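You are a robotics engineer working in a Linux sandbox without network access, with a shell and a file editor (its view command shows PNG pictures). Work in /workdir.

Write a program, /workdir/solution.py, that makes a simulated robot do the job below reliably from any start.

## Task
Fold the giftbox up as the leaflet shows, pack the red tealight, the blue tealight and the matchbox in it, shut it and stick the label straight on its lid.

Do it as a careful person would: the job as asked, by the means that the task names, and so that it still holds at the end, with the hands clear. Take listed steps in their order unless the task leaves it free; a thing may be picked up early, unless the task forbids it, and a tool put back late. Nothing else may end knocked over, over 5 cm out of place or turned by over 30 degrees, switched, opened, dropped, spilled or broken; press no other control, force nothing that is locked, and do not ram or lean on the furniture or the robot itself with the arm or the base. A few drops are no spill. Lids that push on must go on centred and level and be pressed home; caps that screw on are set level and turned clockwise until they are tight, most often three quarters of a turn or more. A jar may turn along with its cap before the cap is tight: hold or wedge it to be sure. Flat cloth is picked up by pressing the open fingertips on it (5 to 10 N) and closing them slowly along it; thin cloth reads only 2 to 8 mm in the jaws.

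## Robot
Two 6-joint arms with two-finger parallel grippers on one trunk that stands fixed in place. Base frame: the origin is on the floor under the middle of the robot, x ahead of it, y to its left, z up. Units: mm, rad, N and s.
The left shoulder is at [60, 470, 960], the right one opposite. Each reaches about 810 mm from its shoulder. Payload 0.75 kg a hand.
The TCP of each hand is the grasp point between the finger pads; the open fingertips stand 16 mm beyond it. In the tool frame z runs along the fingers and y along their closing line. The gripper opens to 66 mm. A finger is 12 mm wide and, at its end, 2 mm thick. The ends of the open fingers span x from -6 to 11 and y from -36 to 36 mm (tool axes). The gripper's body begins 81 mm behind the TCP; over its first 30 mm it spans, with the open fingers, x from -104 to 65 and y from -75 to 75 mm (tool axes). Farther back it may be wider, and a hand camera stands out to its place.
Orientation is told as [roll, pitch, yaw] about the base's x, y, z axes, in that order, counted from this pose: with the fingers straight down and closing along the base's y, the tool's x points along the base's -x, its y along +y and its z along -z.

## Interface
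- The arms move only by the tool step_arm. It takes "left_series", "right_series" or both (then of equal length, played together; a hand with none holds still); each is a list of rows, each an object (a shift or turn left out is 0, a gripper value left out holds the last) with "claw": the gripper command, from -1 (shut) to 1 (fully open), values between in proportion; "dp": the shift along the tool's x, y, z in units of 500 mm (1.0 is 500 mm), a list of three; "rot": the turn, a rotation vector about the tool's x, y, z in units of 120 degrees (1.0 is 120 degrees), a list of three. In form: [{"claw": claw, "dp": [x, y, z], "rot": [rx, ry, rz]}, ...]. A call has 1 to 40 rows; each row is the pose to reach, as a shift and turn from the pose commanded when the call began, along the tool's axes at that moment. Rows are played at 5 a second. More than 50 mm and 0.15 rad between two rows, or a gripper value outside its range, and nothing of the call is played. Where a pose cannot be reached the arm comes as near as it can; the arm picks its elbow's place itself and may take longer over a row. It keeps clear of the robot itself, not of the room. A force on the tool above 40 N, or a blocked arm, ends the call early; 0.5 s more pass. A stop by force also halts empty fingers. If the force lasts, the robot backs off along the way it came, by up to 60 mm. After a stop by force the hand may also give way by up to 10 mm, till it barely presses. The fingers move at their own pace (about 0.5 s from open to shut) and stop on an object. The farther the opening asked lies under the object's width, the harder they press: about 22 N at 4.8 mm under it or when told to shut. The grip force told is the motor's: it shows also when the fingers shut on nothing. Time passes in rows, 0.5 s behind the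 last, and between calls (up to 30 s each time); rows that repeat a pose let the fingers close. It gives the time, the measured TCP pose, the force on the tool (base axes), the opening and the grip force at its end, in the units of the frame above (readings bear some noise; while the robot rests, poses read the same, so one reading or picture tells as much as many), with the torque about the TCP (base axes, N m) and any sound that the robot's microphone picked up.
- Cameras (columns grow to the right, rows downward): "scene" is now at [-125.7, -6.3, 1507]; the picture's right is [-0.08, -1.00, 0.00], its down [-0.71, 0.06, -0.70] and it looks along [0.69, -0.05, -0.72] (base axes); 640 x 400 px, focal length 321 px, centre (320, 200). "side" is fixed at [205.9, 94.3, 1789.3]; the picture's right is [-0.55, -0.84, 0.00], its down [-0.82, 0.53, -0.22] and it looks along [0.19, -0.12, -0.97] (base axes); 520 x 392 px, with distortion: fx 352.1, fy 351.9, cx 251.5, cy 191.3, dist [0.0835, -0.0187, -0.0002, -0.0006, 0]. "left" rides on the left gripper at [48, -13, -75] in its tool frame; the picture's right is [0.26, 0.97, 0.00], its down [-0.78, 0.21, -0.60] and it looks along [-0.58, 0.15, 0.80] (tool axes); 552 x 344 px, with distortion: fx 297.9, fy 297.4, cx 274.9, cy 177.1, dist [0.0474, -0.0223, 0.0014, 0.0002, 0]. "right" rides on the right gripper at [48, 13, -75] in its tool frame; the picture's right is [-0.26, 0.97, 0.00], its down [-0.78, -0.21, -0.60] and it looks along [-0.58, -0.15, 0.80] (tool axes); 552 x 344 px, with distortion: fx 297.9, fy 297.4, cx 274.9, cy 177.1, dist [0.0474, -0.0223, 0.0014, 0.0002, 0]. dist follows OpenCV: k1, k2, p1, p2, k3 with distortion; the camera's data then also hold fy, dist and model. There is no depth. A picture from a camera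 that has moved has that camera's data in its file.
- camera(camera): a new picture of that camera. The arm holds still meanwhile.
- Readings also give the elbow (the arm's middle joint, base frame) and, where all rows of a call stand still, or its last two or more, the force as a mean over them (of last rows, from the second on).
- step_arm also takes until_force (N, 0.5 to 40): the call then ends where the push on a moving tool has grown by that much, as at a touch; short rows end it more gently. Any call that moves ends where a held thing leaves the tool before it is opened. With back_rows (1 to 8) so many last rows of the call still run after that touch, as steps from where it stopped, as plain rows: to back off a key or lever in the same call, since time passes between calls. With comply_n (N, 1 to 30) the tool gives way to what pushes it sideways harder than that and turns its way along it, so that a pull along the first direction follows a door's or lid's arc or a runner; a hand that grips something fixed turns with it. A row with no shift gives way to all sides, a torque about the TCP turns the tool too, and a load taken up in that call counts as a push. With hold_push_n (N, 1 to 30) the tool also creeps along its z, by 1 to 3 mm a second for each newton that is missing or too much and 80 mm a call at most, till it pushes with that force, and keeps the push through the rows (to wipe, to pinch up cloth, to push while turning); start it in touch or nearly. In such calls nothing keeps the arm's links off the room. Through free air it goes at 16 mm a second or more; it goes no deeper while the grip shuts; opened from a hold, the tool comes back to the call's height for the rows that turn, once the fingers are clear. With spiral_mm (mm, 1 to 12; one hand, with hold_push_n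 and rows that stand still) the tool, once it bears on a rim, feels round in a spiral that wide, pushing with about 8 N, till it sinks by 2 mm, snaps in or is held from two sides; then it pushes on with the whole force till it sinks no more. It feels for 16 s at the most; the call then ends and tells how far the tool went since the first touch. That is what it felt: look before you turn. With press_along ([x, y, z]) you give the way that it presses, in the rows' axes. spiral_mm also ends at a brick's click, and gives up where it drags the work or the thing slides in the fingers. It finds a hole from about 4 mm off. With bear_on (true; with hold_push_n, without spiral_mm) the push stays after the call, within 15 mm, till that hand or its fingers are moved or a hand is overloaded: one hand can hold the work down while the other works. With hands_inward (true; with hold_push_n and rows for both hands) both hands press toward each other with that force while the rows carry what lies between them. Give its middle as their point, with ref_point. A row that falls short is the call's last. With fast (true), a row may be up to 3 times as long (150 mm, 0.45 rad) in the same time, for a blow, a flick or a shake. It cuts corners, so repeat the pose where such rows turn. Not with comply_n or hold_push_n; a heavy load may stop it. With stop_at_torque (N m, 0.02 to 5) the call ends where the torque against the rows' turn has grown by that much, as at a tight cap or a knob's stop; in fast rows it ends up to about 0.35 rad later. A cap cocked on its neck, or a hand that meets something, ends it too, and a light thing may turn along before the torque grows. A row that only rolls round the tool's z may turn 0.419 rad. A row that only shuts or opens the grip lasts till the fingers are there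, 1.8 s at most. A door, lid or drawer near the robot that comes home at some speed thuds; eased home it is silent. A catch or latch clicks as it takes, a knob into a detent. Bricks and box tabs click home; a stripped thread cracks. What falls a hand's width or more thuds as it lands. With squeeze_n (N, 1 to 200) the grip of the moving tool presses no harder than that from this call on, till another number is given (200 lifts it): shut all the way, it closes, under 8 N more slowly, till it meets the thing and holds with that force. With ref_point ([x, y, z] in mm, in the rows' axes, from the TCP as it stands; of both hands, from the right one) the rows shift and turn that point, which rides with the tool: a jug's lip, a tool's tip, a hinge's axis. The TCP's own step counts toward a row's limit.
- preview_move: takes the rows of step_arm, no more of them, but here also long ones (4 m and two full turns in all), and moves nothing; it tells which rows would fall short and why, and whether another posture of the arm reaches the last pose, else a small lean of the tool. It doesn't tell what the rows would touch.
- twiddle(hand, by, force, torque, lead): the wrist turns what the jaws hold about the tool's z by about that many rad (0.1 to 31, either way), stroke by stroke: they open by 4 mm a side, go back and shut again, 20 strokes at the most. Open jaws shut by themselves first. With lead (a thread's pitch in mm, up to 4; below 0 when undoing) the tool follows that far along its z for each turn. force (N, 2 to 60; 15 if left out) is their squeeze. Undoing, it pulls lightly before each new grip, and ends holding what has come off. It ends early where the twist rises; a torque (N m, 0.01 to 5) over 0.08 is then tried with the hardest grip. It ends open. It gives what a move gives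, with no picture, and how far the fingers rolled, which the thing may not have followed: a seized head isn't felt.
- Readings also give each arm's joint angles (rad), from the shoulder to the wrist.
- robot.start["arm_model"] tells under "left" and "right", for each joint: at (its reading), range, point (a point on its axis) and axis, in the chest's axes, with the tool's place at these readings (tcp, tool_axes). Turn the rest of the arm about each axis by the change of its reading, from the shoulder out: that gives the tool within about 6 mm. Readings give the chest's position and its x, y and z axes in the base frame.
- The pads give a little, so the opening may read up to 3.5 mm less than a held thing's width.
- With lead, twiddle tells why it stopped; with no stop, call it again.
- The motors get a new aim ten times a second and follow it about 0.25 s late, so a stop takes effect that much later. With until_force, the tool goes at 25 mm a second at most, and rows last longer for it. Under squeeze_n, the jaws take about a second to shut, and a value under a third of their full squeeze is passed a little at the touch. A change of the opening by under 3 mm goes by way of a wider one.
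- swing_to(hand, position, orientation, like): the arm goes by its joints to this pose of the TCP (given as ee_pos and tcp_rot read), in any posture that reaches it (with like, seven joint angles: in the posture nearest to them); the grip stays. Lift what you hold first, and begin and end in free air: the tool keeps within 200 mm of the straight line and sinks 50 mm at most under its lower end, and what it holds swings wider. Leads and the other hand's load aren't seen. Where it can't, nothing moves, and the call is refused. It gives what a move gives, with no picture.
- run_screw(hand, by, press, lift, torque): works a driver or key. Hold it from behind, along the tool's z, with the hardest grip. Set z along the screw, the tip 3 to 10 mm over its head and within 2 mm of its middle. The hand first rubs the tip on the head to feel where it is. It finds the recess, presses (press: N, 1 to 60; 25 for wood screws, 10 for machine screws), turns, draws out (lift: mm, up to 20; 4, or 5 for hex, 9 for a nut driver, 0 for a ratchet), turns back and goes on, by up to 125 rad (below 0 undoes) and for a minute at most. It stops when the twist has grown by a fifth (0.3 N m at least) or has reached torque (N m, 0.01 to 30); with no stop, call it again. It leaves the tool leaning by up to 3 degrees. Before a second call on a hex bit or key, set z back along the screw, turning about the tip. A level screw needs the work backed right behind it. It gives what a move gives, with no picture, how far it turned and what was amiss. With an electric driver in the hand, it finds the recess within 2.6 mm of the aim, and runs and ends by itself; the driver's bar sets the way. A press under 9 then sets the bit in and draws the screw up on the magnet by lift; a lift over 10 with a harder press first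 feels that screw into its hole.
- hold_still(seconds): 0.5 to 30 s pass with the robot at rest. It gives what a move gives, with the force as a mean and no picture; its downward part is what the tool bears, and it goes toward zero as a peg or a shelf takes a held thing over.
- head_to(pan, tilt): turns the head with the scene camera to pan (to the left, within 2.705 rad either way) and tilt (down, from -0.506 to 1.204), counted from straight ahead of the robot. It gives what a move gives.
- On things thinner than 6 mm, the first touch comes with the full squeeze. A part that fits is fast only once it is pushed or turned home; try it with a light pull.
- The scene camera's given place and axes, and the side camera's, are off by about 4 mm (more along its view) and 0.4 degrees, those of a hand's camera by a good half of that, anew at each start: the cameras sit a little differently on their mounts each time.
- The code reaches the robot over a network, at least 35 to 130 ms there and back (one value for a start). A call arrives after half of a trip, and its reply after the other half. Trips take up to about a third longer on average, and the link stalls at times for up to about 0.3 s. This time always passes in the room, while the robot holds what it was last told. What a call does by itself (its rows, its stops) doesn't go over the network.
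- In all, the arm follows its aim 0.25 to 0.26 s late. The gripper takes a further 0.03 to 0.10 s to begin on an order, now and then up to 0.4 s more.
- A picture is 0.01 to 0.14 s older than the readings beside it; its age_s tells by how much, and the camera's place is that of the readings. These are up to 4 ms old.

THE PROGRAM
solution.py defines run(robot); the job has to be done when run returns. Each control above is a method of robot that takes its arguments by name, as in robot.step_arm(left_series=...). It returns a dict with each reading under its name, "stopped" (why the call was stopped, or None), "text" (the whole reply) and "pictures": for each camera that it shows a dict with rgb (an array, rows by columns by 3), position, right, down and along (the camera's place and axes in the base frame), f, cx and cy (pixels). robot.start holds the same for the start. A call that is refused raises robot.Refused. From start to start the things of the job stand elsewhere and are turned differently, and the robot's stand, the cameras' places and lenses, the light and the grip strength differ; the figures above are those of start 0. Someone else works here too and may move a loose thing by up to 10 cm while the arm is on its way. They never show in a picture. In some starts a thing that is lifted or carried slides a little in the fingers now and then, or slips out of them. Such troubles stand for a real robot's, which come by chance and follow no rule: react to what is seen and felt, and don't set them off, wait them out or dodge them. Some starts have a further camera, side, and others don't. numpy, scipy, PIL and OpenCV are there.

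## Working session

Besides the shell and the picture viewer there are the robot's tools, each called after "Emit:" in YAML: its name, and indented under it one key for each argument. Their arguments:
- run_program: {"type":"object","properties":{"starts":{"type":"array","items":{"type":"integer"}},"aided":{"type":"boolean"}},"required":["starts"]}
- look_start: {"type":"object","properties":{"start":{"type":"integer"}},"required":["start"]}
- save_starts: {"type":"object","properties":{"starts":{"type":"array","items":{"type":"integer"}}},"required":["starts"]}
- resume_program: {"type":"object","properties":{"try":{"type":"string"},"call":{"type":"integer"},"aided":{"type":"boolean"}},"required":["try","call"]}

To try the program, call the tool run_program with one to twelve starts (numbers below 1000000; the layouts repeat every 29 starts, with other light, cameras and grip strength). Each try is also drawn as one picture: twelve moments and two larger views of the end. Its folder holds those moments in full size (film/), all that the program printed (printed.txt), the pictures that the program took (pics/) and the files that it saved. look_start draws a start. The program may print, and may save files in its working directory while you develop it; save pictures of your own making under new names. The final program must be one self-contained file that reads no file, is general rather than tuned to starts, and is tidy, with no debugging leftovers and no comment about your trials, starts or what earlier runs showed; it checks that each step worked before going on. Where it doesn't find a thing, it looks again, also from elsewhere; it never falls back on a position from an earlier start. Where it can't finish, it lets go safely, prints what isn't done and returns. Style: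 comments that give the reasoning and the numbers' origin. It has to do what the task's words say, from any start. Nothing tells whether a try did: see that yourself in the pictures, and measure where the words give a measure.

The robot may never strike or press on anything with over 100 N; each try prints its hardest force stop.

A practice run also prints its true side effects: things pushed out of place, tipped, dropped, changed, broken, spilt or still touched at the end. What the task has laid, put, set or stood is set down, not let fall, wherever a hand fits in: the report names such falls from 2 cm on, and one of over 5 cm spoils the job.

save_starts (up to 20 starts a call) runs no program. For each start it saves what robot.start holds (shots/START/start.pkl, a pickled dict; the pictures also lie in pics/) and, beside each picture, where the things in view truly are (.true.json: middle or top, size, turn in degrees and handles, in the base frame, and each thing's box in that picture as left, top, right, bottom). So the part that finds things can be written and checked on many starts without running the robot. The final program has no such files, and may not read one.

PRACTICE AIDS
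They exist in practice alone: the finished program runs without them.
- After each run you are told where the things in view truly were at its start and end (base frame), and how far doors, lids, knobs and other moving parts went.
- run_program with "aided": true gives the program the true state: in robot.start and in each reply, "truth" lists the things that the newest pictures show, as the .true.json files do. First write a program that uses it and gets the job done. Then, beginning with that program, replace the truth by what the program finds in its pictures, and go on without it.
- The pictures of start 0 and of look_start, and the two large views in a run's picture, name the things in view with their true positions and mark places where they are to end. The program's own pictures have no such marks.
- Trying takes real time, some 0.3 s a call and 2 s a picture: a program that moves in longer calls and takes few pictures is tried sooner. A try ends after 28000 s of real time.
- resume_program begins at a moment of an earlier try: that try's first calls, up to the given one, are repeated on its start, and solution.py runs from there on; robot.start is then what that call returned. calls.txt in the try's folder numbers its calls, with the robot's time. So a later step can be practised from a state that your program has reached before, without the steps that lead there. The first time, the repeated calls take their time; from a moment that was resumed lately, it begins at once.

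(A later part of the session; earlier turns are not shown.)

```bash
cd /workdir/dev; cat p1_kin.py p2_arm.py p3_rig.py
```

```text
import cv2
import numpy as np
from scipy import ndimage
from scipy.spatial.transform import Rotation

DEG = np.pi / 180
LEFT, RIGHT = "left", "right"
HANDS = (LEFT, RIGHT)


# ---------------------------------------------------------------- rigid motions

def turn(v):
    """Rotation matrix of a rotation vector."""
    return cv2.Rodrigues(np.asarray(v, float))[0]


def turn_of(R):
    """Rotation vector of a rotation matrix."""
    return Rotation.from_matrix(R).as_rotvec()


def rx(a):
    c, s = np.cos(a), np.sin(a)
    return np.array([[1, 0, 0], [0, c, -s], [0, s, c]])


def ry(a):
    c, s = np.cos(a), np.sin(a)
    return np.array([[c, 0, s], [0, 1, 0], [-s, 0, c]])


def rz(a):
    c, s = np.cos(a), np.sin(a)
    return np.array([[c, -s, 0], [s, c, 0], [0, 0, 1]])


def frame(R=None, p=(0, 0, 0)):
    """4 x 4 pose from axes and origin."""
    T = np.eye(4)
    if R is not None:
        T[:3, :3] = R
    T[:3, 3] = p
    return T


def inverse(T):
    return frame(T[:3, :3].T, -T[:3, :3].T @ T[:3, 3])


def apply(T, points):
    return np.asarray(points, float) @ T[:3, :3].T + T[:3, 3]


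def shifted(T, d):
    return frame(T[:3, :3], T[:3, 3] + d)


def unit(v):
    v = np.asarray(v, float)
    return v / np.linalg.norm(v)


# ---------------------------------------------------------------- the arms' geometry
# Link lengths and joint directions are those of robot.start["arm_model"].

DOWN = np.diag([-1.0, 1.0, -1.0])        # tool axes at roll = pitch = yaw = 0
FLANGE = np.array([[0, 0, 1.0], [0, 1, 0], [-1, 0, 0]])
MIRROR = {LEFT: -1, RIGHT: 1}            # the left arm counts joints 1, 4 and 6 the other way
UPPER_ARM = np.array([60.0, 0, 300])
FOREARM, WRIST_TO_TCP = 300.0, 199.7
JOINT_MIN = np.array([-3.05, -1.81, 0.04, -3.05, -1.83, -3.05])
JOINT_MAX = np.array([3.05, 1.22, 3.10, 3.05, 2.19, 3.05])


def shoulder(hand):
    return np.array([60.0, -470.0 * MIRROR[hand], 960.0])


def links(hand, q):
    """Elbow, wrist, the six joint axes and the tool's axes at the joint angles q."""
    s = MIRROR[hand]
    R = rz(s * q[0]) @ ry(q[1])
    elbow = shoulder(hand) + R @ UPPER_ARM
    R = R @ ry(q[2] - np.pi / 2)
    wrist = elbow + FOREARM * R[:, 0]
    axes = [np.array([0, 0, s]), R[:, 1], R[:, 1], s * R[:, 0]]
    R = R @ rx(s * q[3]) @ ry(q[4])
    axes += [R[:, 1], s * R[:, 0]]
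    return elbow, wrist, np.array(axes), R @ rx(s * q[5]) @ FLANGE


def forward(hand, q):
    _, wrist, _, R = links(hand, q)
    return frame(R, wrist + WRIST_TO_TCP * R[:, 2])


def joints_for(hand, T):
    """Joint angles (elbow up, wrist bent down) for a tool pose; stretched out if it is too far."""
    s = MIRROR[hand]
    w = T[:3, 3] - WRIST_TO_TCP * T[:3, 2] - shoulder(hand)
    heading, r = np.arctan2(w[1], w[0]), np.hypot(w[0], w[1])
    d, upper = np.hypot(r, w[2]), np.linalg.norm(UPPER_ARM)
    rise = np.arctan2(w[2], r) + np.arccos(min(1, (upper ** 2 + d ** 2 - FOREARM ** 2) / (2 * upper * d)))
    q2 = np.pi / 2 - rise - np.arctan2(UPPER_ARM[0], UPPER_ARM[2])
    slope = np.arctan2(w[2] - upper * np.sin(rise), r - upper * np.cos(rise))
    M = (rz(heading) @ ry(-slope)).T @ T[:3, :3] @ FLANGE.T
    return np.array([s * heading, q2, np.pi / 2 - slope - q2, s * np.arctan2(M[1, 0], -M[2, 0]),
                     np.arccos(np.clip(M[0, 0], -1, 1)), s * np.arctan2(M[0, 1], M[0, 2])])


def gravity_torque(hand, q):
    """Torque (N m) of the arm's own weight at each joint, from rough link masses (kg)."""
    elbow, wrist, axes, R = links(hand, q)
    base = shoulder(hand)
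    masses = np.array([0.8, 0.32, 0.41, 0.12, 0.6])
    centres = np.array([base + 0.7 * (elbow - base), elbow + 0.35 * (wrist - elbow),
                        elbow + 0.87 * (wrist - elbow), wrist + 45 * R[:, 2],
                        wrist + 105 * R[:, 2] - 12 * R[:, 0]])
    torque = np.zeros(6)
    for j, pivot in ((1, base), (2, elbow), (3, wrist), (4, wrist), (5, wrist)):
        lever = masses[j - 1:] @ (centres[j - 1:] - pivot)
        torque[j] = 9.81e-3 * (lever[0] * axes[j, 1] - lever[1] * axes[j, 0])
    return torque


# ---------------------------------------------------------------- true poses and motion

TIP = np.array([4.5, 0.0, 16.0])         # middle of the shut fingertips' end, in tool axes


class Arm:
    """One arm: where it truly is, and what to command so that it truly gets somewhere.

    `error` says how the real arm differs from its readings: six joint zeros (rad), the shift
    (mm) and tilt (rad) of its foot, and how far joints 2 to 5 yield to gravity (rad per N m).
    The motors lag their command by a sag under gravity and by a band of friction against the
    way they last moved; both are added to the command, and trimmed from what is read.
    """

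    SAG = np.array([0, 0.15, 0.14, 0.6, 0.2, 0]) * DEG          # per N m
    GIVE = np.array([0.5, 0.15, 0.15, 0.65, 0.2, 1.5]) * DEG   # per N m of a load on the tool
    BAND = np.array([0.29, 0.72, 0.52, 0.21, 0.16, 0.36]) * DEG
    REVERSAL = 0.08 * DEG                # travel over which the friction is taken to turn round

    def __init__(self, hand):
        self.hand = hand
        self.error = np.zeros(15)
        self.band = self.BAND.copy()
        self.trim = np.zeros(6)
        self.drag = np.zeros(6)          # -1 to 1: which way each joint was last driven
        self.q = self.read = self.command = self.goal = None
        self.opening, self.claw = 66.0, 1.0
        self.force, self.push = np.zeros(3), np.zeros(3)

    def take(self, reply):
        axes = Rotation.from_euler("xyz", reply[self.hand + "_tcp_rot"]).as_matrix() @ DOWN
        self.read = frame(axes, reply[self.hand + "_ee_pos"])
        self.q = joints_for(self.hand, self.read)
        self.opening = reply[self.hand + "_opening"]
        self.force = np.array(reply.get(self.hand + "_mean force", reply[self.hand + "_contact_force"]))

    def foot(self, error):
        R, base = turn([error[9], error[10], 0]), shoulder(self.hand)
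        return frame(R, base - R @ base + error[6:9])

    def bend(self, q, error):
        return error[:6] + np.r_[0, error[11:15], 0] * gravity_torque(self.hand, q)

    def pose_at(self, q, error=None):
        error = self.error if error is None else error
        return self.foot(error) @ forward(self.hand, q + self.bend(q, error))

    @property
    def pose(self):
        return self.pose_at(self.q)

    def reading_for(self, T):
        """The joint readings at which the tool truly has the pose T."""
        q = joints_for(self.hand, inverse(self.foot(self.error)) @ T)
        return q - self.bend(q - self.error[:6], self.error)

    def command_for(self, q, push=(0, 0, 0)):
        """The pose to command so that the joints read q while the fingertips push with `push` (N)."""
        elbow, wrist, axes, R = links(self.hand, q)
        levers = wrist + (WRIST_TO_TCP + TIP[2]) * R[:, 2] - np.array([shoulder(self.hand)] * 2 + [elbow] + [wrist] * 3)
        torque = np.cross(axes, levers) @ np.asarray(push, float) / 1000
        return forward(self.hand, q - self.SAG * gravity_torque(self.hand, q) + self.GIVE * torque
                       + self.trim + self.band * self.drag)

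    def rows(self, poses):
        """Rows of step_arm that take the tool through the true poses, and the commands in them."""
        back, rows, commands, before = inverse(self.command), [], [], self.q
        for T, claw, push in poses:
            q = self.reading_for(T)
            self.drag = np.clip(self.drag + (q - before) / self.REVERSAL, -1, 1)
            before = q
            commands.append(self.command_for(q, push))
            step = back @ commands[-1]
            rows.append({"dp": (step[:3, 3] / 500).tolist(), "claw": float(claw),
                         "rot": (turn_of(step[:3, :3]) / (120 * DEG)).tolist()})
        return rows, commands

    def learn(self, moved):
        """After a move through free air, put part of what is left over into trim and band."""
        miss = np.clip(self.reading_for(self.goal) - self.q, -0.6 * DEG, 0.6 * DEG)
        sure = (np.abs(moved) > 0.3 * DEG) & (np.abs(self.drag) > 0.99) & (moved * self.drag > 0)
        self.trim += 0.3 * miss * sure
        self.band = np.clip(self.band + 0.1 * miss * self.drag * sure, 0.5 * self.BAND, 1.5 * self.BAND)


def between(A, B, speed, point):
    """Poses from A (left out) to B, one a row, that carry the tool's `point` along a line."""
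    a, b = apply(A, point), apply(B, point)
    w = turn_of(A[:3, :3].T @ B[:3, :3])
    # A row lasts 0.2 s; a turn counts like the way of a point 200 mm from the tip (the wrist).
    n = max(1, int(np.ceil(max(np.linalg.norm(b - a), 200 * np.linalg.norm(w)) / min(0.2 * speed, 36) - 1e-6)),
            int(np.ceil(np.linalg.norm(w) / 0.12)))
    axes = [A[:3, :3] @ turn(w * k / n) for k in range(1, n + 1)]
    return [frame(R, a + (b - a) * (k + 1) / n - R @ point) for k, R in enumerate(axes)]


class Rig:
    """The robot, moved by true tool poses."""

    def __init__(self, robot):
        self.robot = robot
        self.arms = {hand: Arm(hand) for hand in HANDS}
        self.heard = ""
        self.take(robot.start)
        for arm in self.arms.values():
            arm.command, arm.goal = arm.read, arm.pose

    def take(self, reply):
        self.reply = reply
        self.heard += reply["text"]
        for arm in self.arms.values():
            arm.take(reply)

    def call(self, name, **arguments):
        reply = getattr(self.robot, name)(**arguments)
        if "left_ee_pos" in reply:
            self.take(reply)
        return reply

    def swing(self, hand, T):
        """Go by the joints to T. Afterwards the commanded pose is known exactly."""
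        arm = self.arms[hand]
        q = arm.reading_for(T)
        arm.drag = np.sign(q - arm.q)
        command = arm.command_for(q)
        self.call("swing_to", hand=hand, position=command[:3, 3].tolist(), like=np.insert(q, 2, 0).tolist(),
                  orientation=Rotation.from_matrix(command[:3, :3] @ DOWN).as_euler("xyz").tolist())
        arm.command, arm.goal, arm.push = command, T, np.zeros(3)

    def play(self, paths, free=False, **options):
        """Play lists of (pose, claw) for one hand or both. Returns why it stopped early, or None."""
        length = max(len(path) for path in paths.values())
        paths = {hand: path + [path[-1]] * (length - len(path)) for hand, path in paths.items()}
        size = int(np.ceil(length / np.ceil(length / 40)))
        for first in range(0, length, size):
            series, commands, before = {}, {}, {}
            for hand, path in paths.items():
                series[hand + "_series"], commands[hand] = self.arms[hand].rows(path[first:first + size])
                before[hand] = self.arms[hand].q
            stopped = self.call("step_arm", **series, **options)["stopped"]
            for hand, path in paths.items():
                arm = self.arms[hand]
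                arm.goal, arm.claw, arm.push = path[first:first + size][-1]
                arm.command = commands[hand][-1]
                if stopped:
                    arm.command, arm.goal, arm.drag, arm.push = arm.read, arm.pose, np.zeros(6), np.zeros(3)
                elif free:
                    arm.learn(arm.q - before[hand])
            if stopped:
                return stopped
        return None

    def move(self, keys, speed=150, free=False, **options):
        """keys: for each hand that moves, its keys. Both hands pass their n-th keys together.

        A key is a pose, (pose, claw) or (pose, claw, push); a claw of None stays as it is.
        """
        paths = {hand: [] for hand in keys}
        state = {hand: (self.arms[hand].goal, self.arms[hand].claw, self.arms[hand].push) for hand in keys}
        for n in range(max(len(k) for k in keys.values())):
            legs = {}
            for hand, its in keys.items():
                key = its[min(n, len(its) - 1)]
                B, claw, push = ((key if isinstance(key, tuple) else (key,)) + (None, None))[:3]
                legs[hand] = (B, state[hand][1] if claw is None else claw, np.zeros(3) if push is None else push)
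            count = max(len(between(state[hand][0], legs[hand][0], speed, TIP)) for hand in keys)
            for hand, (B, to, harder) in legs.items():
                A, claw, push = state[hand]
                a, b, w = apply(A, TIP), apply(B, TIP), turn_of(A[:3, :3].T @ B[:3, :3])
                for t in np.arange(1, count + 1) / count:
                    R = A[:3, :3] @ turn(w * t)
                    paths[hand].append((frame(R, a + (b - a) * t - R @ TIP), claw + (to - claw) * t,
                                        push + (harder - push) * t))
            state = legs
        return self.play(paths, free, **options)

    def miss(self, hand):
        arm = self.arms[hand]
        return apply(arm.goal, TIP) - apply(arm.pose, TIP)

    def settle(self, hands, within=1.0, tries=3):
        """In free air: nudge until the fingertips are within so many mm of their goal."""
        for _ in range(tries):
            late = [hand for hand in hands if np.linalg.norm(self.miss(hand)) > within]
            if not late:
                return
            for hand in late:
                arm = self.arms[hand]
                gap = arm.reading_for(arm.goal) - arm.q
                # A joint that stuck although it was driven that way needs a little more.
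                arm.trim += 0.6 * np.clip(gap, -0.5 * DEG, 0.5 * DEG) * (gap * arm.drag > 0)
                arm.drag = np.zeros(6)
            self.play({hand: [(self.arms[hand].goal, self.arms[hand].claw, np.zeros(3))] * 2 for hand in late})
```

```bash
cd /workdir/dev; cat devlib.py mk.sh e13.py fit0.py cal4.py util.py; cat ../mont.py
```

```text
import pickle, time
np.set_printoptions(linewidth=200,suppress=True,precision=1)
SHORT={'giftbox ':'','right ':'R','left ':'L',' wall':'','outer':'out','inner':'in','front':'f','back':'b',' ear':'ear','lid wing':'wing',' flap':''}
def short(n):
    for a,b in SHORT.items(): n=n.replace(a,b)
    return n
def tstate(r):
    o=[]
    for t in r.get('truth',[]):
        if t['name']=='giftbox': o.append('box %s %.0f t%s'%(np.array(t['centre']).astype(int),t['yaw'],t['tilt']))
        elif 'now' in t and abs(t['now'])>0.35: o.append(('%s %.0f' if abs(t['now'])>9 else '%s %.1f')%(short(t['name']),t['now']))
    return ', '.join(sorted(o))
class DevRig(Rig):
    def __init__(s,robot): s.log=[]; s.n=0; super().__init__(robot)
    def call(s,name,**k):
        r=super().call(name,**k); s.n+=1
        s.log.append(dict(name=name,args=k,n=s.n,r={a:b for a,b in r.items() if a!='pictures'},pics=r.get('pictures'),pose={h:a.pose for h,a in s.arms.items()}))
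        if r['stopped']: print('   STOP',s.n,r['stopped'][:110])
        for l in r['text'].split('\n'):
            if l.split(':')[0].replace('left_','').replace('right_','') not in('time_s','ee_pos','tcp_rot','contact_force','torque','opening','grasp_force','joint angles','elbow','chest position','chest axes','head pan, tilt','mean force','taken','stops so far') and 'joints allow' not in l and not l.startswith('stopped'): print('   TEXT',s.n,l[:160])
        return r
    def pic(s,*cams):
        for c in cams: r=s.call('camera',camera=c)
        return r
    def show(s,tag,B=None,hands=HANDS):
        o='%d %s t%.0f '%(s.n,tag,s.reply['time_s'])
        for h in hands:
            a=s.arms[h]; p=apply(a.pose,TIP); m=-s.miss(h); F=a.force
            if B is not None: p=apply(inverse(B),p); m=B[:3,:3].T@m; F=B[:3,:3].T@F
            o+='%s%s e%s F%s o%.0f '%(h[0],p,m,np.round(F).astype(int),a.opening)
        print(o,'|',tstate(s.log[-1]['r'] if s.log else s.reply))
    def save(s,name='state'):
        pickle.dump(dict(arms={h:dict(a.__dict__) for h,a in s.arms.items()},n=s.n),open('%s_%d.pkl'%(name,s.n),'wb'))
    def load(s,path):
        d=pickle.load(open(path,'rb')); s.n=d['n']
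        for h,a in s.arms.items(): a.__dict__.update(d['arms'][h])
    def dump(s): pickle.dump(dict(log=s.log,start=s.robot.start),open('log.pkl','wb'))
def load_cal4(rig):
    C=pickle.load(open('/workdir/dev/cal4.pkl','rb'))
    for h,a in rig.arms.items():
        x=C[h]['x']; a.error=np.r_[x[:6]/200,x[12:15],x[15:17]/500,-x[19:23]/200*GS]; a.goal=a.pose
GS=-1
def aim(p,along,xdir,point=TIP):
    z=unit(along); x=unit(np.asarray(xdir,float)-z*np.dot(z,xdir)); R=np.column_stack([x,np.cross(z,x),z])
    return frame(R,np.asarray(p,float)-R@point)
def ang(g,name):
    for t in g.log[-1]['r'].get('truth',[]):
        if short(t['name'])==name: return t['now']
    return float('nan')
def boxframe(g,old=None):
    for t in (g.log[-1]['r'] if g.log else g.reply).get('truth',[]):
        if t['name']=='giftbox': return frame(rz(t['yaw']*DEG),(*t['centre'][:2],748))
    return old
#!/bin/bash
cd /workdir/dev; cat p[0-9]*_*.py devlib.py $1 > ../solution.py; python3 -m py_compile ../solution.py
def run(robot):
    g=DevRig(robot); load_cal4(g); B=frame(rz(-90*DEG),(339,-50,748))
    hand,other,s=RIGHT,LEFT,1; Y=-22
    F=lambda x,y,z:B[:3,:3]@np.array([x,y,z],float)
    def P(x,z,roll=12,op=66): return B@aim((s*x,Y,z),(-s*np.sin(roll*DEG),0,-np.cos(roll*DEG)),(0,-1,0),np.array([4.5,-op/2*s,16.]))
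    def H(z): return B@aim((-20*s,0,z),(.5*s,0.1,-1),(0,-1,0))
    g.swing(hand,P(220,100)); g.swing(other,H(80))
    g.move({other:[(H(12),-1)],hand:[P(220,10)]},free=True); g.settle(HANDS)
    g.move({other:[H(3),(H(3),None,F(0,0,-20))],hand:[P(220,1),(P(220,1),1,F(0,0,-4))]},speed=30); g.show('hold',B)
    N=6
    g.move({hand:[(P(213,1),1,F(-s*2,0,-4)),(P(213,1),1,F(-s*N,0,-3)),(P(213,1),1,F(-s*N,0,-3))]},speed=20); g.show('push',B,[hand])
    g.move({hand:[(P(213,7),1,F(-s*N,0,0))]},speed=20); g.show('lift',B,[hand])
    g.move({hand:[P(213,7),P(222,7)]},speed=30); g.show('back',B,[hand])
    g.move({hand:[P(222,7,30),P(221,1,30),(P(220,1,30),1,F(0,0,-3))]},speed=60); g.show('down',B,[hand])
    g.move({hand:[(P(205,1,30),1,F(-2*s,0,-3))]},speed=20); g.show('under',B,[hand]); g.save()
    g.move({hand:[(P(205,2,30,o),o/33-1) for o in(56,46,36,28,22,18,18)]},speed=60); g.show('near',B,[hand])
    g.move({hand:[(P(205+(181-205)*t,2+24*t,30,18*(1-t)),18*(1-t)/33-1) for t in np.linspace(0,1,7)]},speed=60); g.show('pinch',B,[hand]); g.pic(hand)
    g.move({other:[H(3),H(60),B@aim((-230,0,130),(.7,0,-.7),(0,-1,0))]}); g.show('free',B); g.save()
    G=inverse(B)@g.arms[hand].goal
    def roll(a,lift): return B@frame(rx(a*DEG),(0,0,lift))@G
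    def z():
        print({short(t['name']):int(t['centre'][2]-749) for t in g.reply['truth'] if 'centre' in t and 'giftbox' in t['name']})
    for a,l in((0,20),(-10,40),(0,20),(10,20),(20,32)):
        g.move({hand:[roll(a,l)]},speed=60); g.show('roll %d'%a,B,[hand]); z()
    g.pic('scene','left')
    g.call('hold_still',seconds=8); g.show('wait',B,[hand]); z()
    g.move({hand:[roll(10,20),roll(0,0)]},speed=60); g.show('down',B,[hand]); z()
    g.save(); g.dump()
from util import *
from base0 import *
from scipy.optimize import least_squares
from scipy import ndimage as ni
HALF=np.array([(0,-82.5),(4,-83.3),(7.4,-85.6),(9.7,-89),(10.5,-93),(113,-93),(113,-91.5),(132,-90.5),(155.5,-76),(155.5,-52),(151,-48),(116,-48),(116,-47),(163,-47),(163,-44.5),(213,-41),(213,-11),(215,-10),(215,10),(213,11),(213,41),(163,44.5),(163,47),(116,47),(116,48),(151,48),(155.5,52),(155.5,76),(132,90.5),(113,91.5),(108,93),(108,95),(118,98),(128,105),(138,116),(147,133),(147,165),(108,178),(108,183),(104,183),(104,208),(102,215),(98,221),(93,224),(86,225),(0,225)],float)
SLOT=np.array([(109.3,-11),(113.3,-11),(113.3,11),(109.3,11)])
def sdf(half,slot):
    S=5; W,H=600*S,500*S
    m=np.zeros((H,W),np.uint8)
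    P=np.vstack([half,half[::-1]*[-1,1]])
    f=lambda P:np.round((P+[300,200])*S*16).astype(np.int32)
    cv2.fillPoly(m,[f(P)],1,shift=4); cv2.fillPoly(m,[f(slot)],0,shift=4);cv2.fillPoly(m,[f(slot*[-1,1])],0,shift=4)
    D=(cv2.distanceTransform(1-m,cv2.DIST_L2,5)-cv2.distanceTransform(m,cv2.DIST_L2,5))/S
    D=cv2.GaussianBlur(D,(0,0),1.2)
    return lambda X,Y:ni.map_coordinates(D,[(Y+200)*S,(X+300)*S],order=1,mode='nearest')
def rays(c,uv):
    K=np.array([[c['f'],0,c['cx']],[0,c.get('fy',c['f']),c['cy']],[0,0,1]])
    x=cv2.undistortPoints(np.asarray(uv,float).reshape(-1,1,2),K,np.array(c.get('dist',np.zeros(5)),float)).reshape(-1,2)
    return np.c_[x,np.ones(len(x))]
def edges(c):
    im=cv2.GaussianBlur(c['rgb'].astype(np.float32),(0,0),.6); r,g,b=im.transpose(2,0,1)
    pink=(r>1.12*g)&(r>95)&(b>.8*g); green=(g>1.15*r)&(g>1.05*b)&(g>40)
    k=np.ones((7,7),np.uint8)
    nearg=cv2.dilate(cv2.erode(green.astype(np.uint8),np.ones((2,2),np.uint8)),np.ones((9,9),np.uint8))>0; nearp=cv2.dilate(pink.astype(np.uint8),np.ones((5,5),np.uint8))>0
    gx=cv2.Sobel(r,cv2.CV_32F,1,0)/8; gy=cv2.Sobel(r,cv2.CV_32F,0,1)/8; m=np.hypot(gx,gy)
    v,u=np.nonzero(nearg&nearp&(m>10)); n=np.c_[gx[v,u],gy[v,u]]/m[v,u][:,None]
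    s=lambda t:ni.map_coordinates(m,[v+t*n[:,1],u+t*n[:,0]],order=1)
    a,b_,c_=s(-1),s(0),s(1); ok=(b_>a)&(b_>=c_)&(u>4)&(v>4)&(u<im.shape[1]-5)&(v<im.shape[0]-5)
    t=.5*(a-c_)/(a-2*b_+c_-1e-9)
    ins=ni.map_coordinates(pink.astype(float),[v+3*n[:,1],u+3*n[:,0]],order=0)>0
    out=np.maximum(*[ni.map_coordinates(green.astype(float),[v-t_*n[:,1],u-t_*n[:,0]],order=0) for t_ in(3,5)])>0
    ok&=ins&out
    return (np.c_[u,v]+t[:,None]*n)[ok]
def camRT(c): return np.array([c['right'],c['down'],c['along']]).T,np.array(c['position'],float)
def onplane(R,p,ray,z=750):
    d=ray@R.T; t=(z-p[2])/np.minimum(d[:,2],-.05); P=p+d*t[:,None]
    return -(P[:,1]+50),P[:,0]-339,t
def fit(c,D,tcp):
    uv=edges(c); ray=rays(c,uv); R,p=camRT(c)
    def pose(x): Q=expR(x[:3]/200); return Q@R,tcp+Q@(p-tcp)+x[3:]
    def res(x,w):
        X,Y,t=onplane(*pose(x),ray); return np.r_[D(X,Y)*150/t,x*w]
    x=np.zeros(6)
    for sc,w in((8,1),(3,.3),(1,.1),(.4,.01)):
        o=least_squares(res,x,args=(w,),loss='cauchy',f_scale=sc,diff_step=None,jac=lambda x,w:np.array([(res(x+e,w)-res(x-e,w))/.2 for e in np.eye(6)*.1]).T); x=o.x
    r=res(x,0)[:-6]; cov=np.linalg.inv(o.jac.T@o.jac)
    return dict(x=x,pose=pose(x),uv=uv,ray=ray,inl=np.mean(abs(r)<.8),med=np.median(abs(r)),sd=np.sqrt(np.diag(cov)))
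def items(run):
    L=pickle.load(open(f'/workdir/runs/{run}/log.pkl','rb'))['log']; out=[]
    for e in L:
        if e['name']!='camera': last=e; continue
        h=e['args']['camera']
        if h in SG and last['name']=='step_arm': out.append((h,e['pics'][h],last))
    return out
if __name__=='__main__':
    D=sdf(HALF,SLOT); res=[]
    for h,c,last in items('005_start4'):
        f=fit(c,D,np.array(last['r'][h+'_ee_pos'])); res.append((h,c,last,f))
        print(h,len(f['uv']),'inl %.2f med %.2f'%(f['inl'],f['med']),'rot',np.round(np.degrees(f['x'][:3]/200),1),'dp',np.round(f['x'][3:],1),np.round(f['sd'],1))
    pickle.dump(res,open('f0.pkl','wb'))
    S=4
    X,Y=np.meshgrid(np.arange(0,230*S)/S,np.arange(235*S,-100*S,-1)/S); acc=np.zeros(X.shape+(3,)); W=np.zeros(X.shape)
    for h,c,last,f in res:
        if f['inl']<.55 or f['sd'].max()>3: continue
        R,p=f['pose']; c2=dict(c,position=p,right=R[:,0],down=R[:,1],along=R[:,2])
        for s in(1,-1):
            P=np.stack([339+Y,-50-s*X,X*0+750],-1); uv=proj(c2,P).astype(np.float32); dist=(P-p)@R[:,2]
            im=cv2.remap(c['rgb'],uv[...,0],uv[...,1],cv2.INTER_LINEAR).astype(float)
            fm=cv2.erode((cv2.morphologyEx(c['rgb'][:,:,1],cv2.MORPH_CLOSE,np.ones((9,9),np.uint8))>68).astype(np.uint8),np.ones((7,7),np.uint8))
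            w=cv2.remap(fm,uv[...,0],uv[...,1],cv2.INTER_NEAREST)*(dist>50)*(abs(p[2]-750)/np.maximum(np.linalg.norm(P-p,axis=-1),50)**2*150)**4
            acc+=im*w[...,None];W+=w
    im=(acc/(W[...,None]+1e-12)).astype(np.uint8)
    for q in HALF: cv2.circle(im,(int(q[0]*S),int((235-q[1])*S)),1,(255,255,0),-1)
    cv2.imwrite('/workdir/pics/a.png',im[:,:,::-1])
from fit0 import *
import fit0
exec(open('fit1.py').read().split("for h in SG:")[0].split("D=sdf(HALF,SLOT)")[1])
np.set_printoptions(linewidth=200,suppress=True,precision=2)
res=pickle.load(open('f0.pkl','rb')); D=sdf(HALF,SLOT)
def tfk(h,q,x):
    p,R=fk(h,q+x[:6]/200+x[18:24]*grav(h,q)/200); S=np.array([60,-470.*SG[h],960]); Q=expR([x[15]/500,x[16]/500,0])
    return S+Q@(p-S)+x[12:15],Q@R
if __name__=='__main__':
  out={}
  for h in SG:
    it=[]
    for hh,c,last,f in res:
        if hh!=h or f['sd'].max()>3: continue
        r=last['r']; p=np.array(r[h+'_ee_pos']);R=Rrpy(r[h+'_tcp_rot']); q=ik(h,p,R); Rc,pc=camRT(c)
        X,Y,t=onplane(*f['pose'],f['ray']); ok=abs(D(X,Y)*150/t)<.8
        it.append(dict(q=q,ray=f['ray'][ok][::4],Rm=R.T@Rc,f=f))
    Rm=Rot.from_matrix([i['Rm'] for i in it]).mean().as_matrix(); pm=np.array([48,13*SG[h],-74.6])
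    def pose(x,i):
        p,R=tfk(h,i['q'],x); return R@expR(x[6:9]/200)@Rm,p+R@(pm+x[9:12])
    def resid(x):
        o=[]
        for i in it:
            X,Y,t=onplane(*pose(x,i),i['ray']); o.append(D(X,Y)*150/t)
        return np.concatenate(o)
    sig=np.r_[[10]*6,[.6]*3,[1.2]*3,[8]*3,[3]*2,.01,.01,.3,.5,1,1,.01]
    F=lambda z:np.r_[resid(z),z/sig*2]
    z=np.zeros(24)
    for sc in(10,2,1): z=least_squares(F,z,loss='soft_l1',f_scale=sc,jac=lambda z:np.array([(F(z+e)-F(z))/.05 for e in np.eye(len(z))*.05]).T,max_nfev=12).x
    print(h,resid(z).std(),np.degrees(z[:9]/200),z[9:]); out[h]=dict(x=z,Rm=expR(z[6:9]/200)@Rm,pm=pm+z[9:12])
    print(np.array([resid(z)[0]]),[round(float(np.std(D(*onplane(*pose(z,i),i['ray'])[:2]))),1) for i in it])
  pickle.dump(out,open('cal4.pkl','wb'))
import cv2,json,glob,pickle,numpy as np
def loadpic(path):
    c=json.load(open(path[:-4]+'.json')); c['rgb']=cv2.imread(path)[:,:,::-1].copy(); return c
def proj(c,P):
    P=np.asarray(P,float); R=np.array([c['right'],c['down'],c['along']]); q=(P-np.array(c['position']))@R.T
    x=q[...,0]/q[...,2]; y=q[...,1]/q[...,2]
    if 'dist' in c:
        k1,k2,p1,p2,k3=c['dist']; r=x*x+y*y; g=1+r*(k1+r*(k2+r*k3))
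        x,y=x*g+2*p1*x*y+p2*(r+2*x*x),y*g+p1*(r+2*y*y)+2*p2*x*y
    return np.stack([x*c['f']+c['cx'],y*c.get('fy',c['f'])+c['cy']],-1)
def truth(i):
    T={}
    for f in sorted(glob.glob(f'/workdir/shots/{i}/pics/*.true.json')):
        for t in json.load(open(f))['things']: T.setdefault(t['name'],t)
    return T
import cv2,sys,numpy as np
# mont.py out cols scale files...
out,cols,sc=sys.argv[1],int(sys.argv[2]),float(sys.argv[3])
ims=[]
for f in sys.argv[4:]:
    im=cv2.imread(f)
    if im is None: continue
    if '_right' in f or '_left' in f: im=im[::-1,::-1]
    im=cv2.resize(im,None,fx=sc,fy=sc,interpolation=cv2.INTER_CUBIC if sc>1 else cv2.INTER_AREA)
    cv2.putText(im,f.split('/')[-1][:-4],(3,14),0,0.5,(0,255,255),1)
    ims.append(im)
H=max(i.shape[0] for i in ims);W=max(i.shape[1] for i in ims)
n=(len(ims)+cols-1)//cols
M=np.zeros((H*n,W*cols,3),np.uint8)
for k,i in enumerate(ims): M[k//cols*H:k//cols*H+i.shape[0],k%cols*W:k%cols*W+i.shape[1]]=i
cv2.imwrite(out,M)
```

```bash
cd /workdir; ls runs/019_start4 runs/019_start4/pics runs/019_start4/film; cat runs/019_start4/calls.txt | cut -c1-150; cat runs/019_start4/printed.txt; ls shots/4/pics
```

```text
runs/019_start4:
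calls.txt
film
film.png
log.pkl
pics
printed.txt
solution.py
state_12.pkl
state_16.pkl
state_25.pkl

runs/019_start4/film:
00_0s.png
01_6s.png
02_6s.png
03_11s.png
04_18s.png
05_24s.png
06_24s.png
07_29s.png
08_29s.png
09_38s.png
10_38s.png
11_40s.png

runs/019_start4/pics:
000_left.json
000_left.png
000_right.json
000_right.png
000_scene.json
000_scene.png
000_side.json
000_side.png
018_right.json
018_right.png
027_scene.json
027_scene.png
028_left.json
028_left.png
1 1.7 s swing_to
2 3.5 s swing_to
3 4.7 s step_arm
4 5.7 s step_arm
5 6.7 s step_arm
6 7.7 s step_arm
7 8.8 s step_arm
8 10.2 s step_arm
9 11.4 s step_arm
10 12.7 s step_arm
11 14.8 s step_arm
12 16.2 s step_arm
13 18.2 s step_arm
14 20.2 s step_arm
15 20.3 s camera
16 23.1 s step_arm
17 24.0 s step_arm
18 25.3 s step_arm
19 26.5 s step_arm
20 27.7 s step_arm
21 29.2 s step_arm
22 29.3 s camera
23 29.4 s camera
24 38.0 s hold_still
25 39.8 s step_arm
7 hold t9 l[-20.4   0.2   2.7] e[-0.4  0.2 -0.3] F[-3 -1 19] o0 r[185.7 -21.7   8.4] e[-2.   0.3  0.6] F[ 2  0 10] o66  | box [339 -50 749] -90 t0
8 push t10 r[180.7 -21.3   8.7] e[-0.   0.7  0.9] F[ 7 -2  6] o66  | box [339 -50 749] -90 t0
9 lift t11 r[174.8 -25.6  16.5] e[-5.9 -3.6  2.6] F[-2  3 -3] o66  | Rin 1.3, Rout 1.0, Rwall top 1.3, box [339 -50 749] -90 t0
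10 back t13 r[188.9 -21.7  14.4] e[-0.8  0.3  0.6] F[-2  3 -2] o66  | Rin 1.3, Rout 1.0, Rwall top 1.3, box [339 -50 749] -90 t0
11 down t15 r[190.5 -20.8  19.2] e[-0.9  1.2  1.7] F[ 5 -4 11] o66  | Rin 1.3, Rout 1.0, Rwall top 1.3, box [339 -50 749] -90 t0
12 under t16 r[181.  -16.6  18.9] e[4.6 5.4 1.4] F[12 -6 14] o66  | Rin 1.7, Rout 2.6, Rwall top 1.9, box [339 -50 749] -90 t0
13 near t18 r[196.1 -22.9   7. ] e[-1.1 -0.9  0.5] F[0 0 4] o18  | Rin 3.5, Rout 3.8, Rwall top 3.7, box [339 -49 749] -90 t0
14 pinch t20 r[181.  -22.6  27.5] e[-0.  -0.6  1.5] F[ 2 -1 -3] o1  | Rin 51, Rout 0.6, Rwall top 8.4, box [339 -49 749] -90 t0
16 free t23 l[-229.5    0.1  130.4] e[0.5 0.1 0.4] F[ 2  3 -2] o0 r[179.6 -20.9  28.9] e[-1.4  1.1  2.9] F[ 0 -1 -2] o1  | Rin 48, Rout 2.2, Rwall top 8.7, box [340 -47 749] -89 t0
17 roll 0 t24 r[178.7 -20.9  48.3] e[-2.3  1.1  2.3] F[ 0  0 -4] o1  | Lout 1.8, Lwall top 0.4, Rin 42, Rout 6.9, Rwall top 7.9, box [340 -47 756] -89 t3
{'giftbox': 7, 'Rin': 42, 'Rwall top': 22, 'Rout': 17, 'Rfear': 14, 'Rbear': 14, 'Lin': 0, 'Lwall top': 0, 'Lout': 1, 'Rwing': 14}
18 roll -10 t25 r[180.2 -15.3  69.9] e[-0.8  1.8  0.5] F[ 1 -3  2] o1  | Lfear 1.0, Lout 0.9, Lwall top 0.4, Rin 42, Rout 7.2, Rwall top 7.8, box [339 -48 777] -89 t10
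{'giftbox': 28, 'Rin': 60, 'Rwall top': 40, 'Rout': 35, 'Rfear': 44, 'Rbear': 22, 'Lin': 24, 'Lwall top': 24, 'Lout': 24, 'Lfear': 36}
19 roll 0 t26 r[179.7 -21.8  47.9] e[-1.3  0.2  1.9] F[ 0  2 -1] o1  | Lin 0.4, Lout 2.0, Lwall top 0.6, Rin 41, Rout 8.1, Rwall top 7.7, box [338 -48 755] -89 t3
{'giftbox': 6, 'Rin': 41, 'Rwall top': 21, 'Rout': 16, 'Rfear': 12, 'Rbear': 13, 'Lin': 0, 'Lwall top': 0, 'Lout': 1, 'Rwing': 14}
20 roll 10 t28 r[180.8 -26.1  43. ] e[-0.2  0.1  1.3] F[-2  3 -3] o1  | Lbear 1.3, Lin 0.4, Lout 0.7, Lwall top 0.6, Rin 45, Rout 5.9, Rwall top 8.2, box [338 -48 764] -89 t10
{'giftbox': 15, 'Rin': 41, 'Rwall top': 21, 'Rout': 18, 'Rfear': 4, 'Rbear': 27, 'Lin': 17, 'Lwall top': 16, 'Lout': 16, 'Lbear': 28, 'Rwing': 40}
21 roll 20 t29 r[180.8 -29.2  50.4] e[-0.2  0.4  1.4] F[-1  3 -2] o1  | Lbear 1.3, Lin 0.4, Lout 0.5, Lwall top 0.6, Rin 47, Rout 3.6, Rwall top 8.8, box [338 -48 779] -89 t20
{'giftbox': 30, 'Rin': 52, 'Rwall top': 33, 'Rout': 31, 'Rfear': 8, 'Rbear': 52, 'Lin': 31, 'Lwall top': 30, 'Lbear': 53, 'Lout': 30, 'Rwing': 76}
24 wait t38 r[181.  -29.8  50.5] e[ 0.  -0.3  1.6] F[-1  3 -2] o1  | Lbear 1.3, Lin 0.4, Lout 0.5, Lwall top 0.6, Rin 47, Rout 3.8, Rwall top 8.8, box [339 -48 778] -89 t19
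{'giftbox': 29, 'Rin': 52, 'Rwall top': 33, 'Rout': 31, 'Rfear': 8, 'Rbear': 52, 'Lin': 30, 'Lwall top': 30, 'Lout': 29, 'Lbear': 52, 'Rwing': 76}
25 down t40 r[180.7 -19.9  27.1] e[-0.3  2.1  1.1] F[ 1 -3  3] o1  | Lin 0.4, Lout 0.4, Lwall top 0.6, Rin 50, Rwall top 9, box [342 -48 749] -90 t0
{'giftbox': 0, 'Rin': 20, 'Rwall top': 1, 'Rout': 0, 'Rfear': 1, 'Rbear': 0, 'Lin': 1, 'Lwall top': 1, 'Lout': 0, 'Rwing': 0}
000_left.json
000_left.png
000_left.true.json
000_right.json
000_right.png
000_right.true.json
000_scene.json
000_scene.png
000_scene.true.json
000_side.json
000_side.png
000_side.true.json
```

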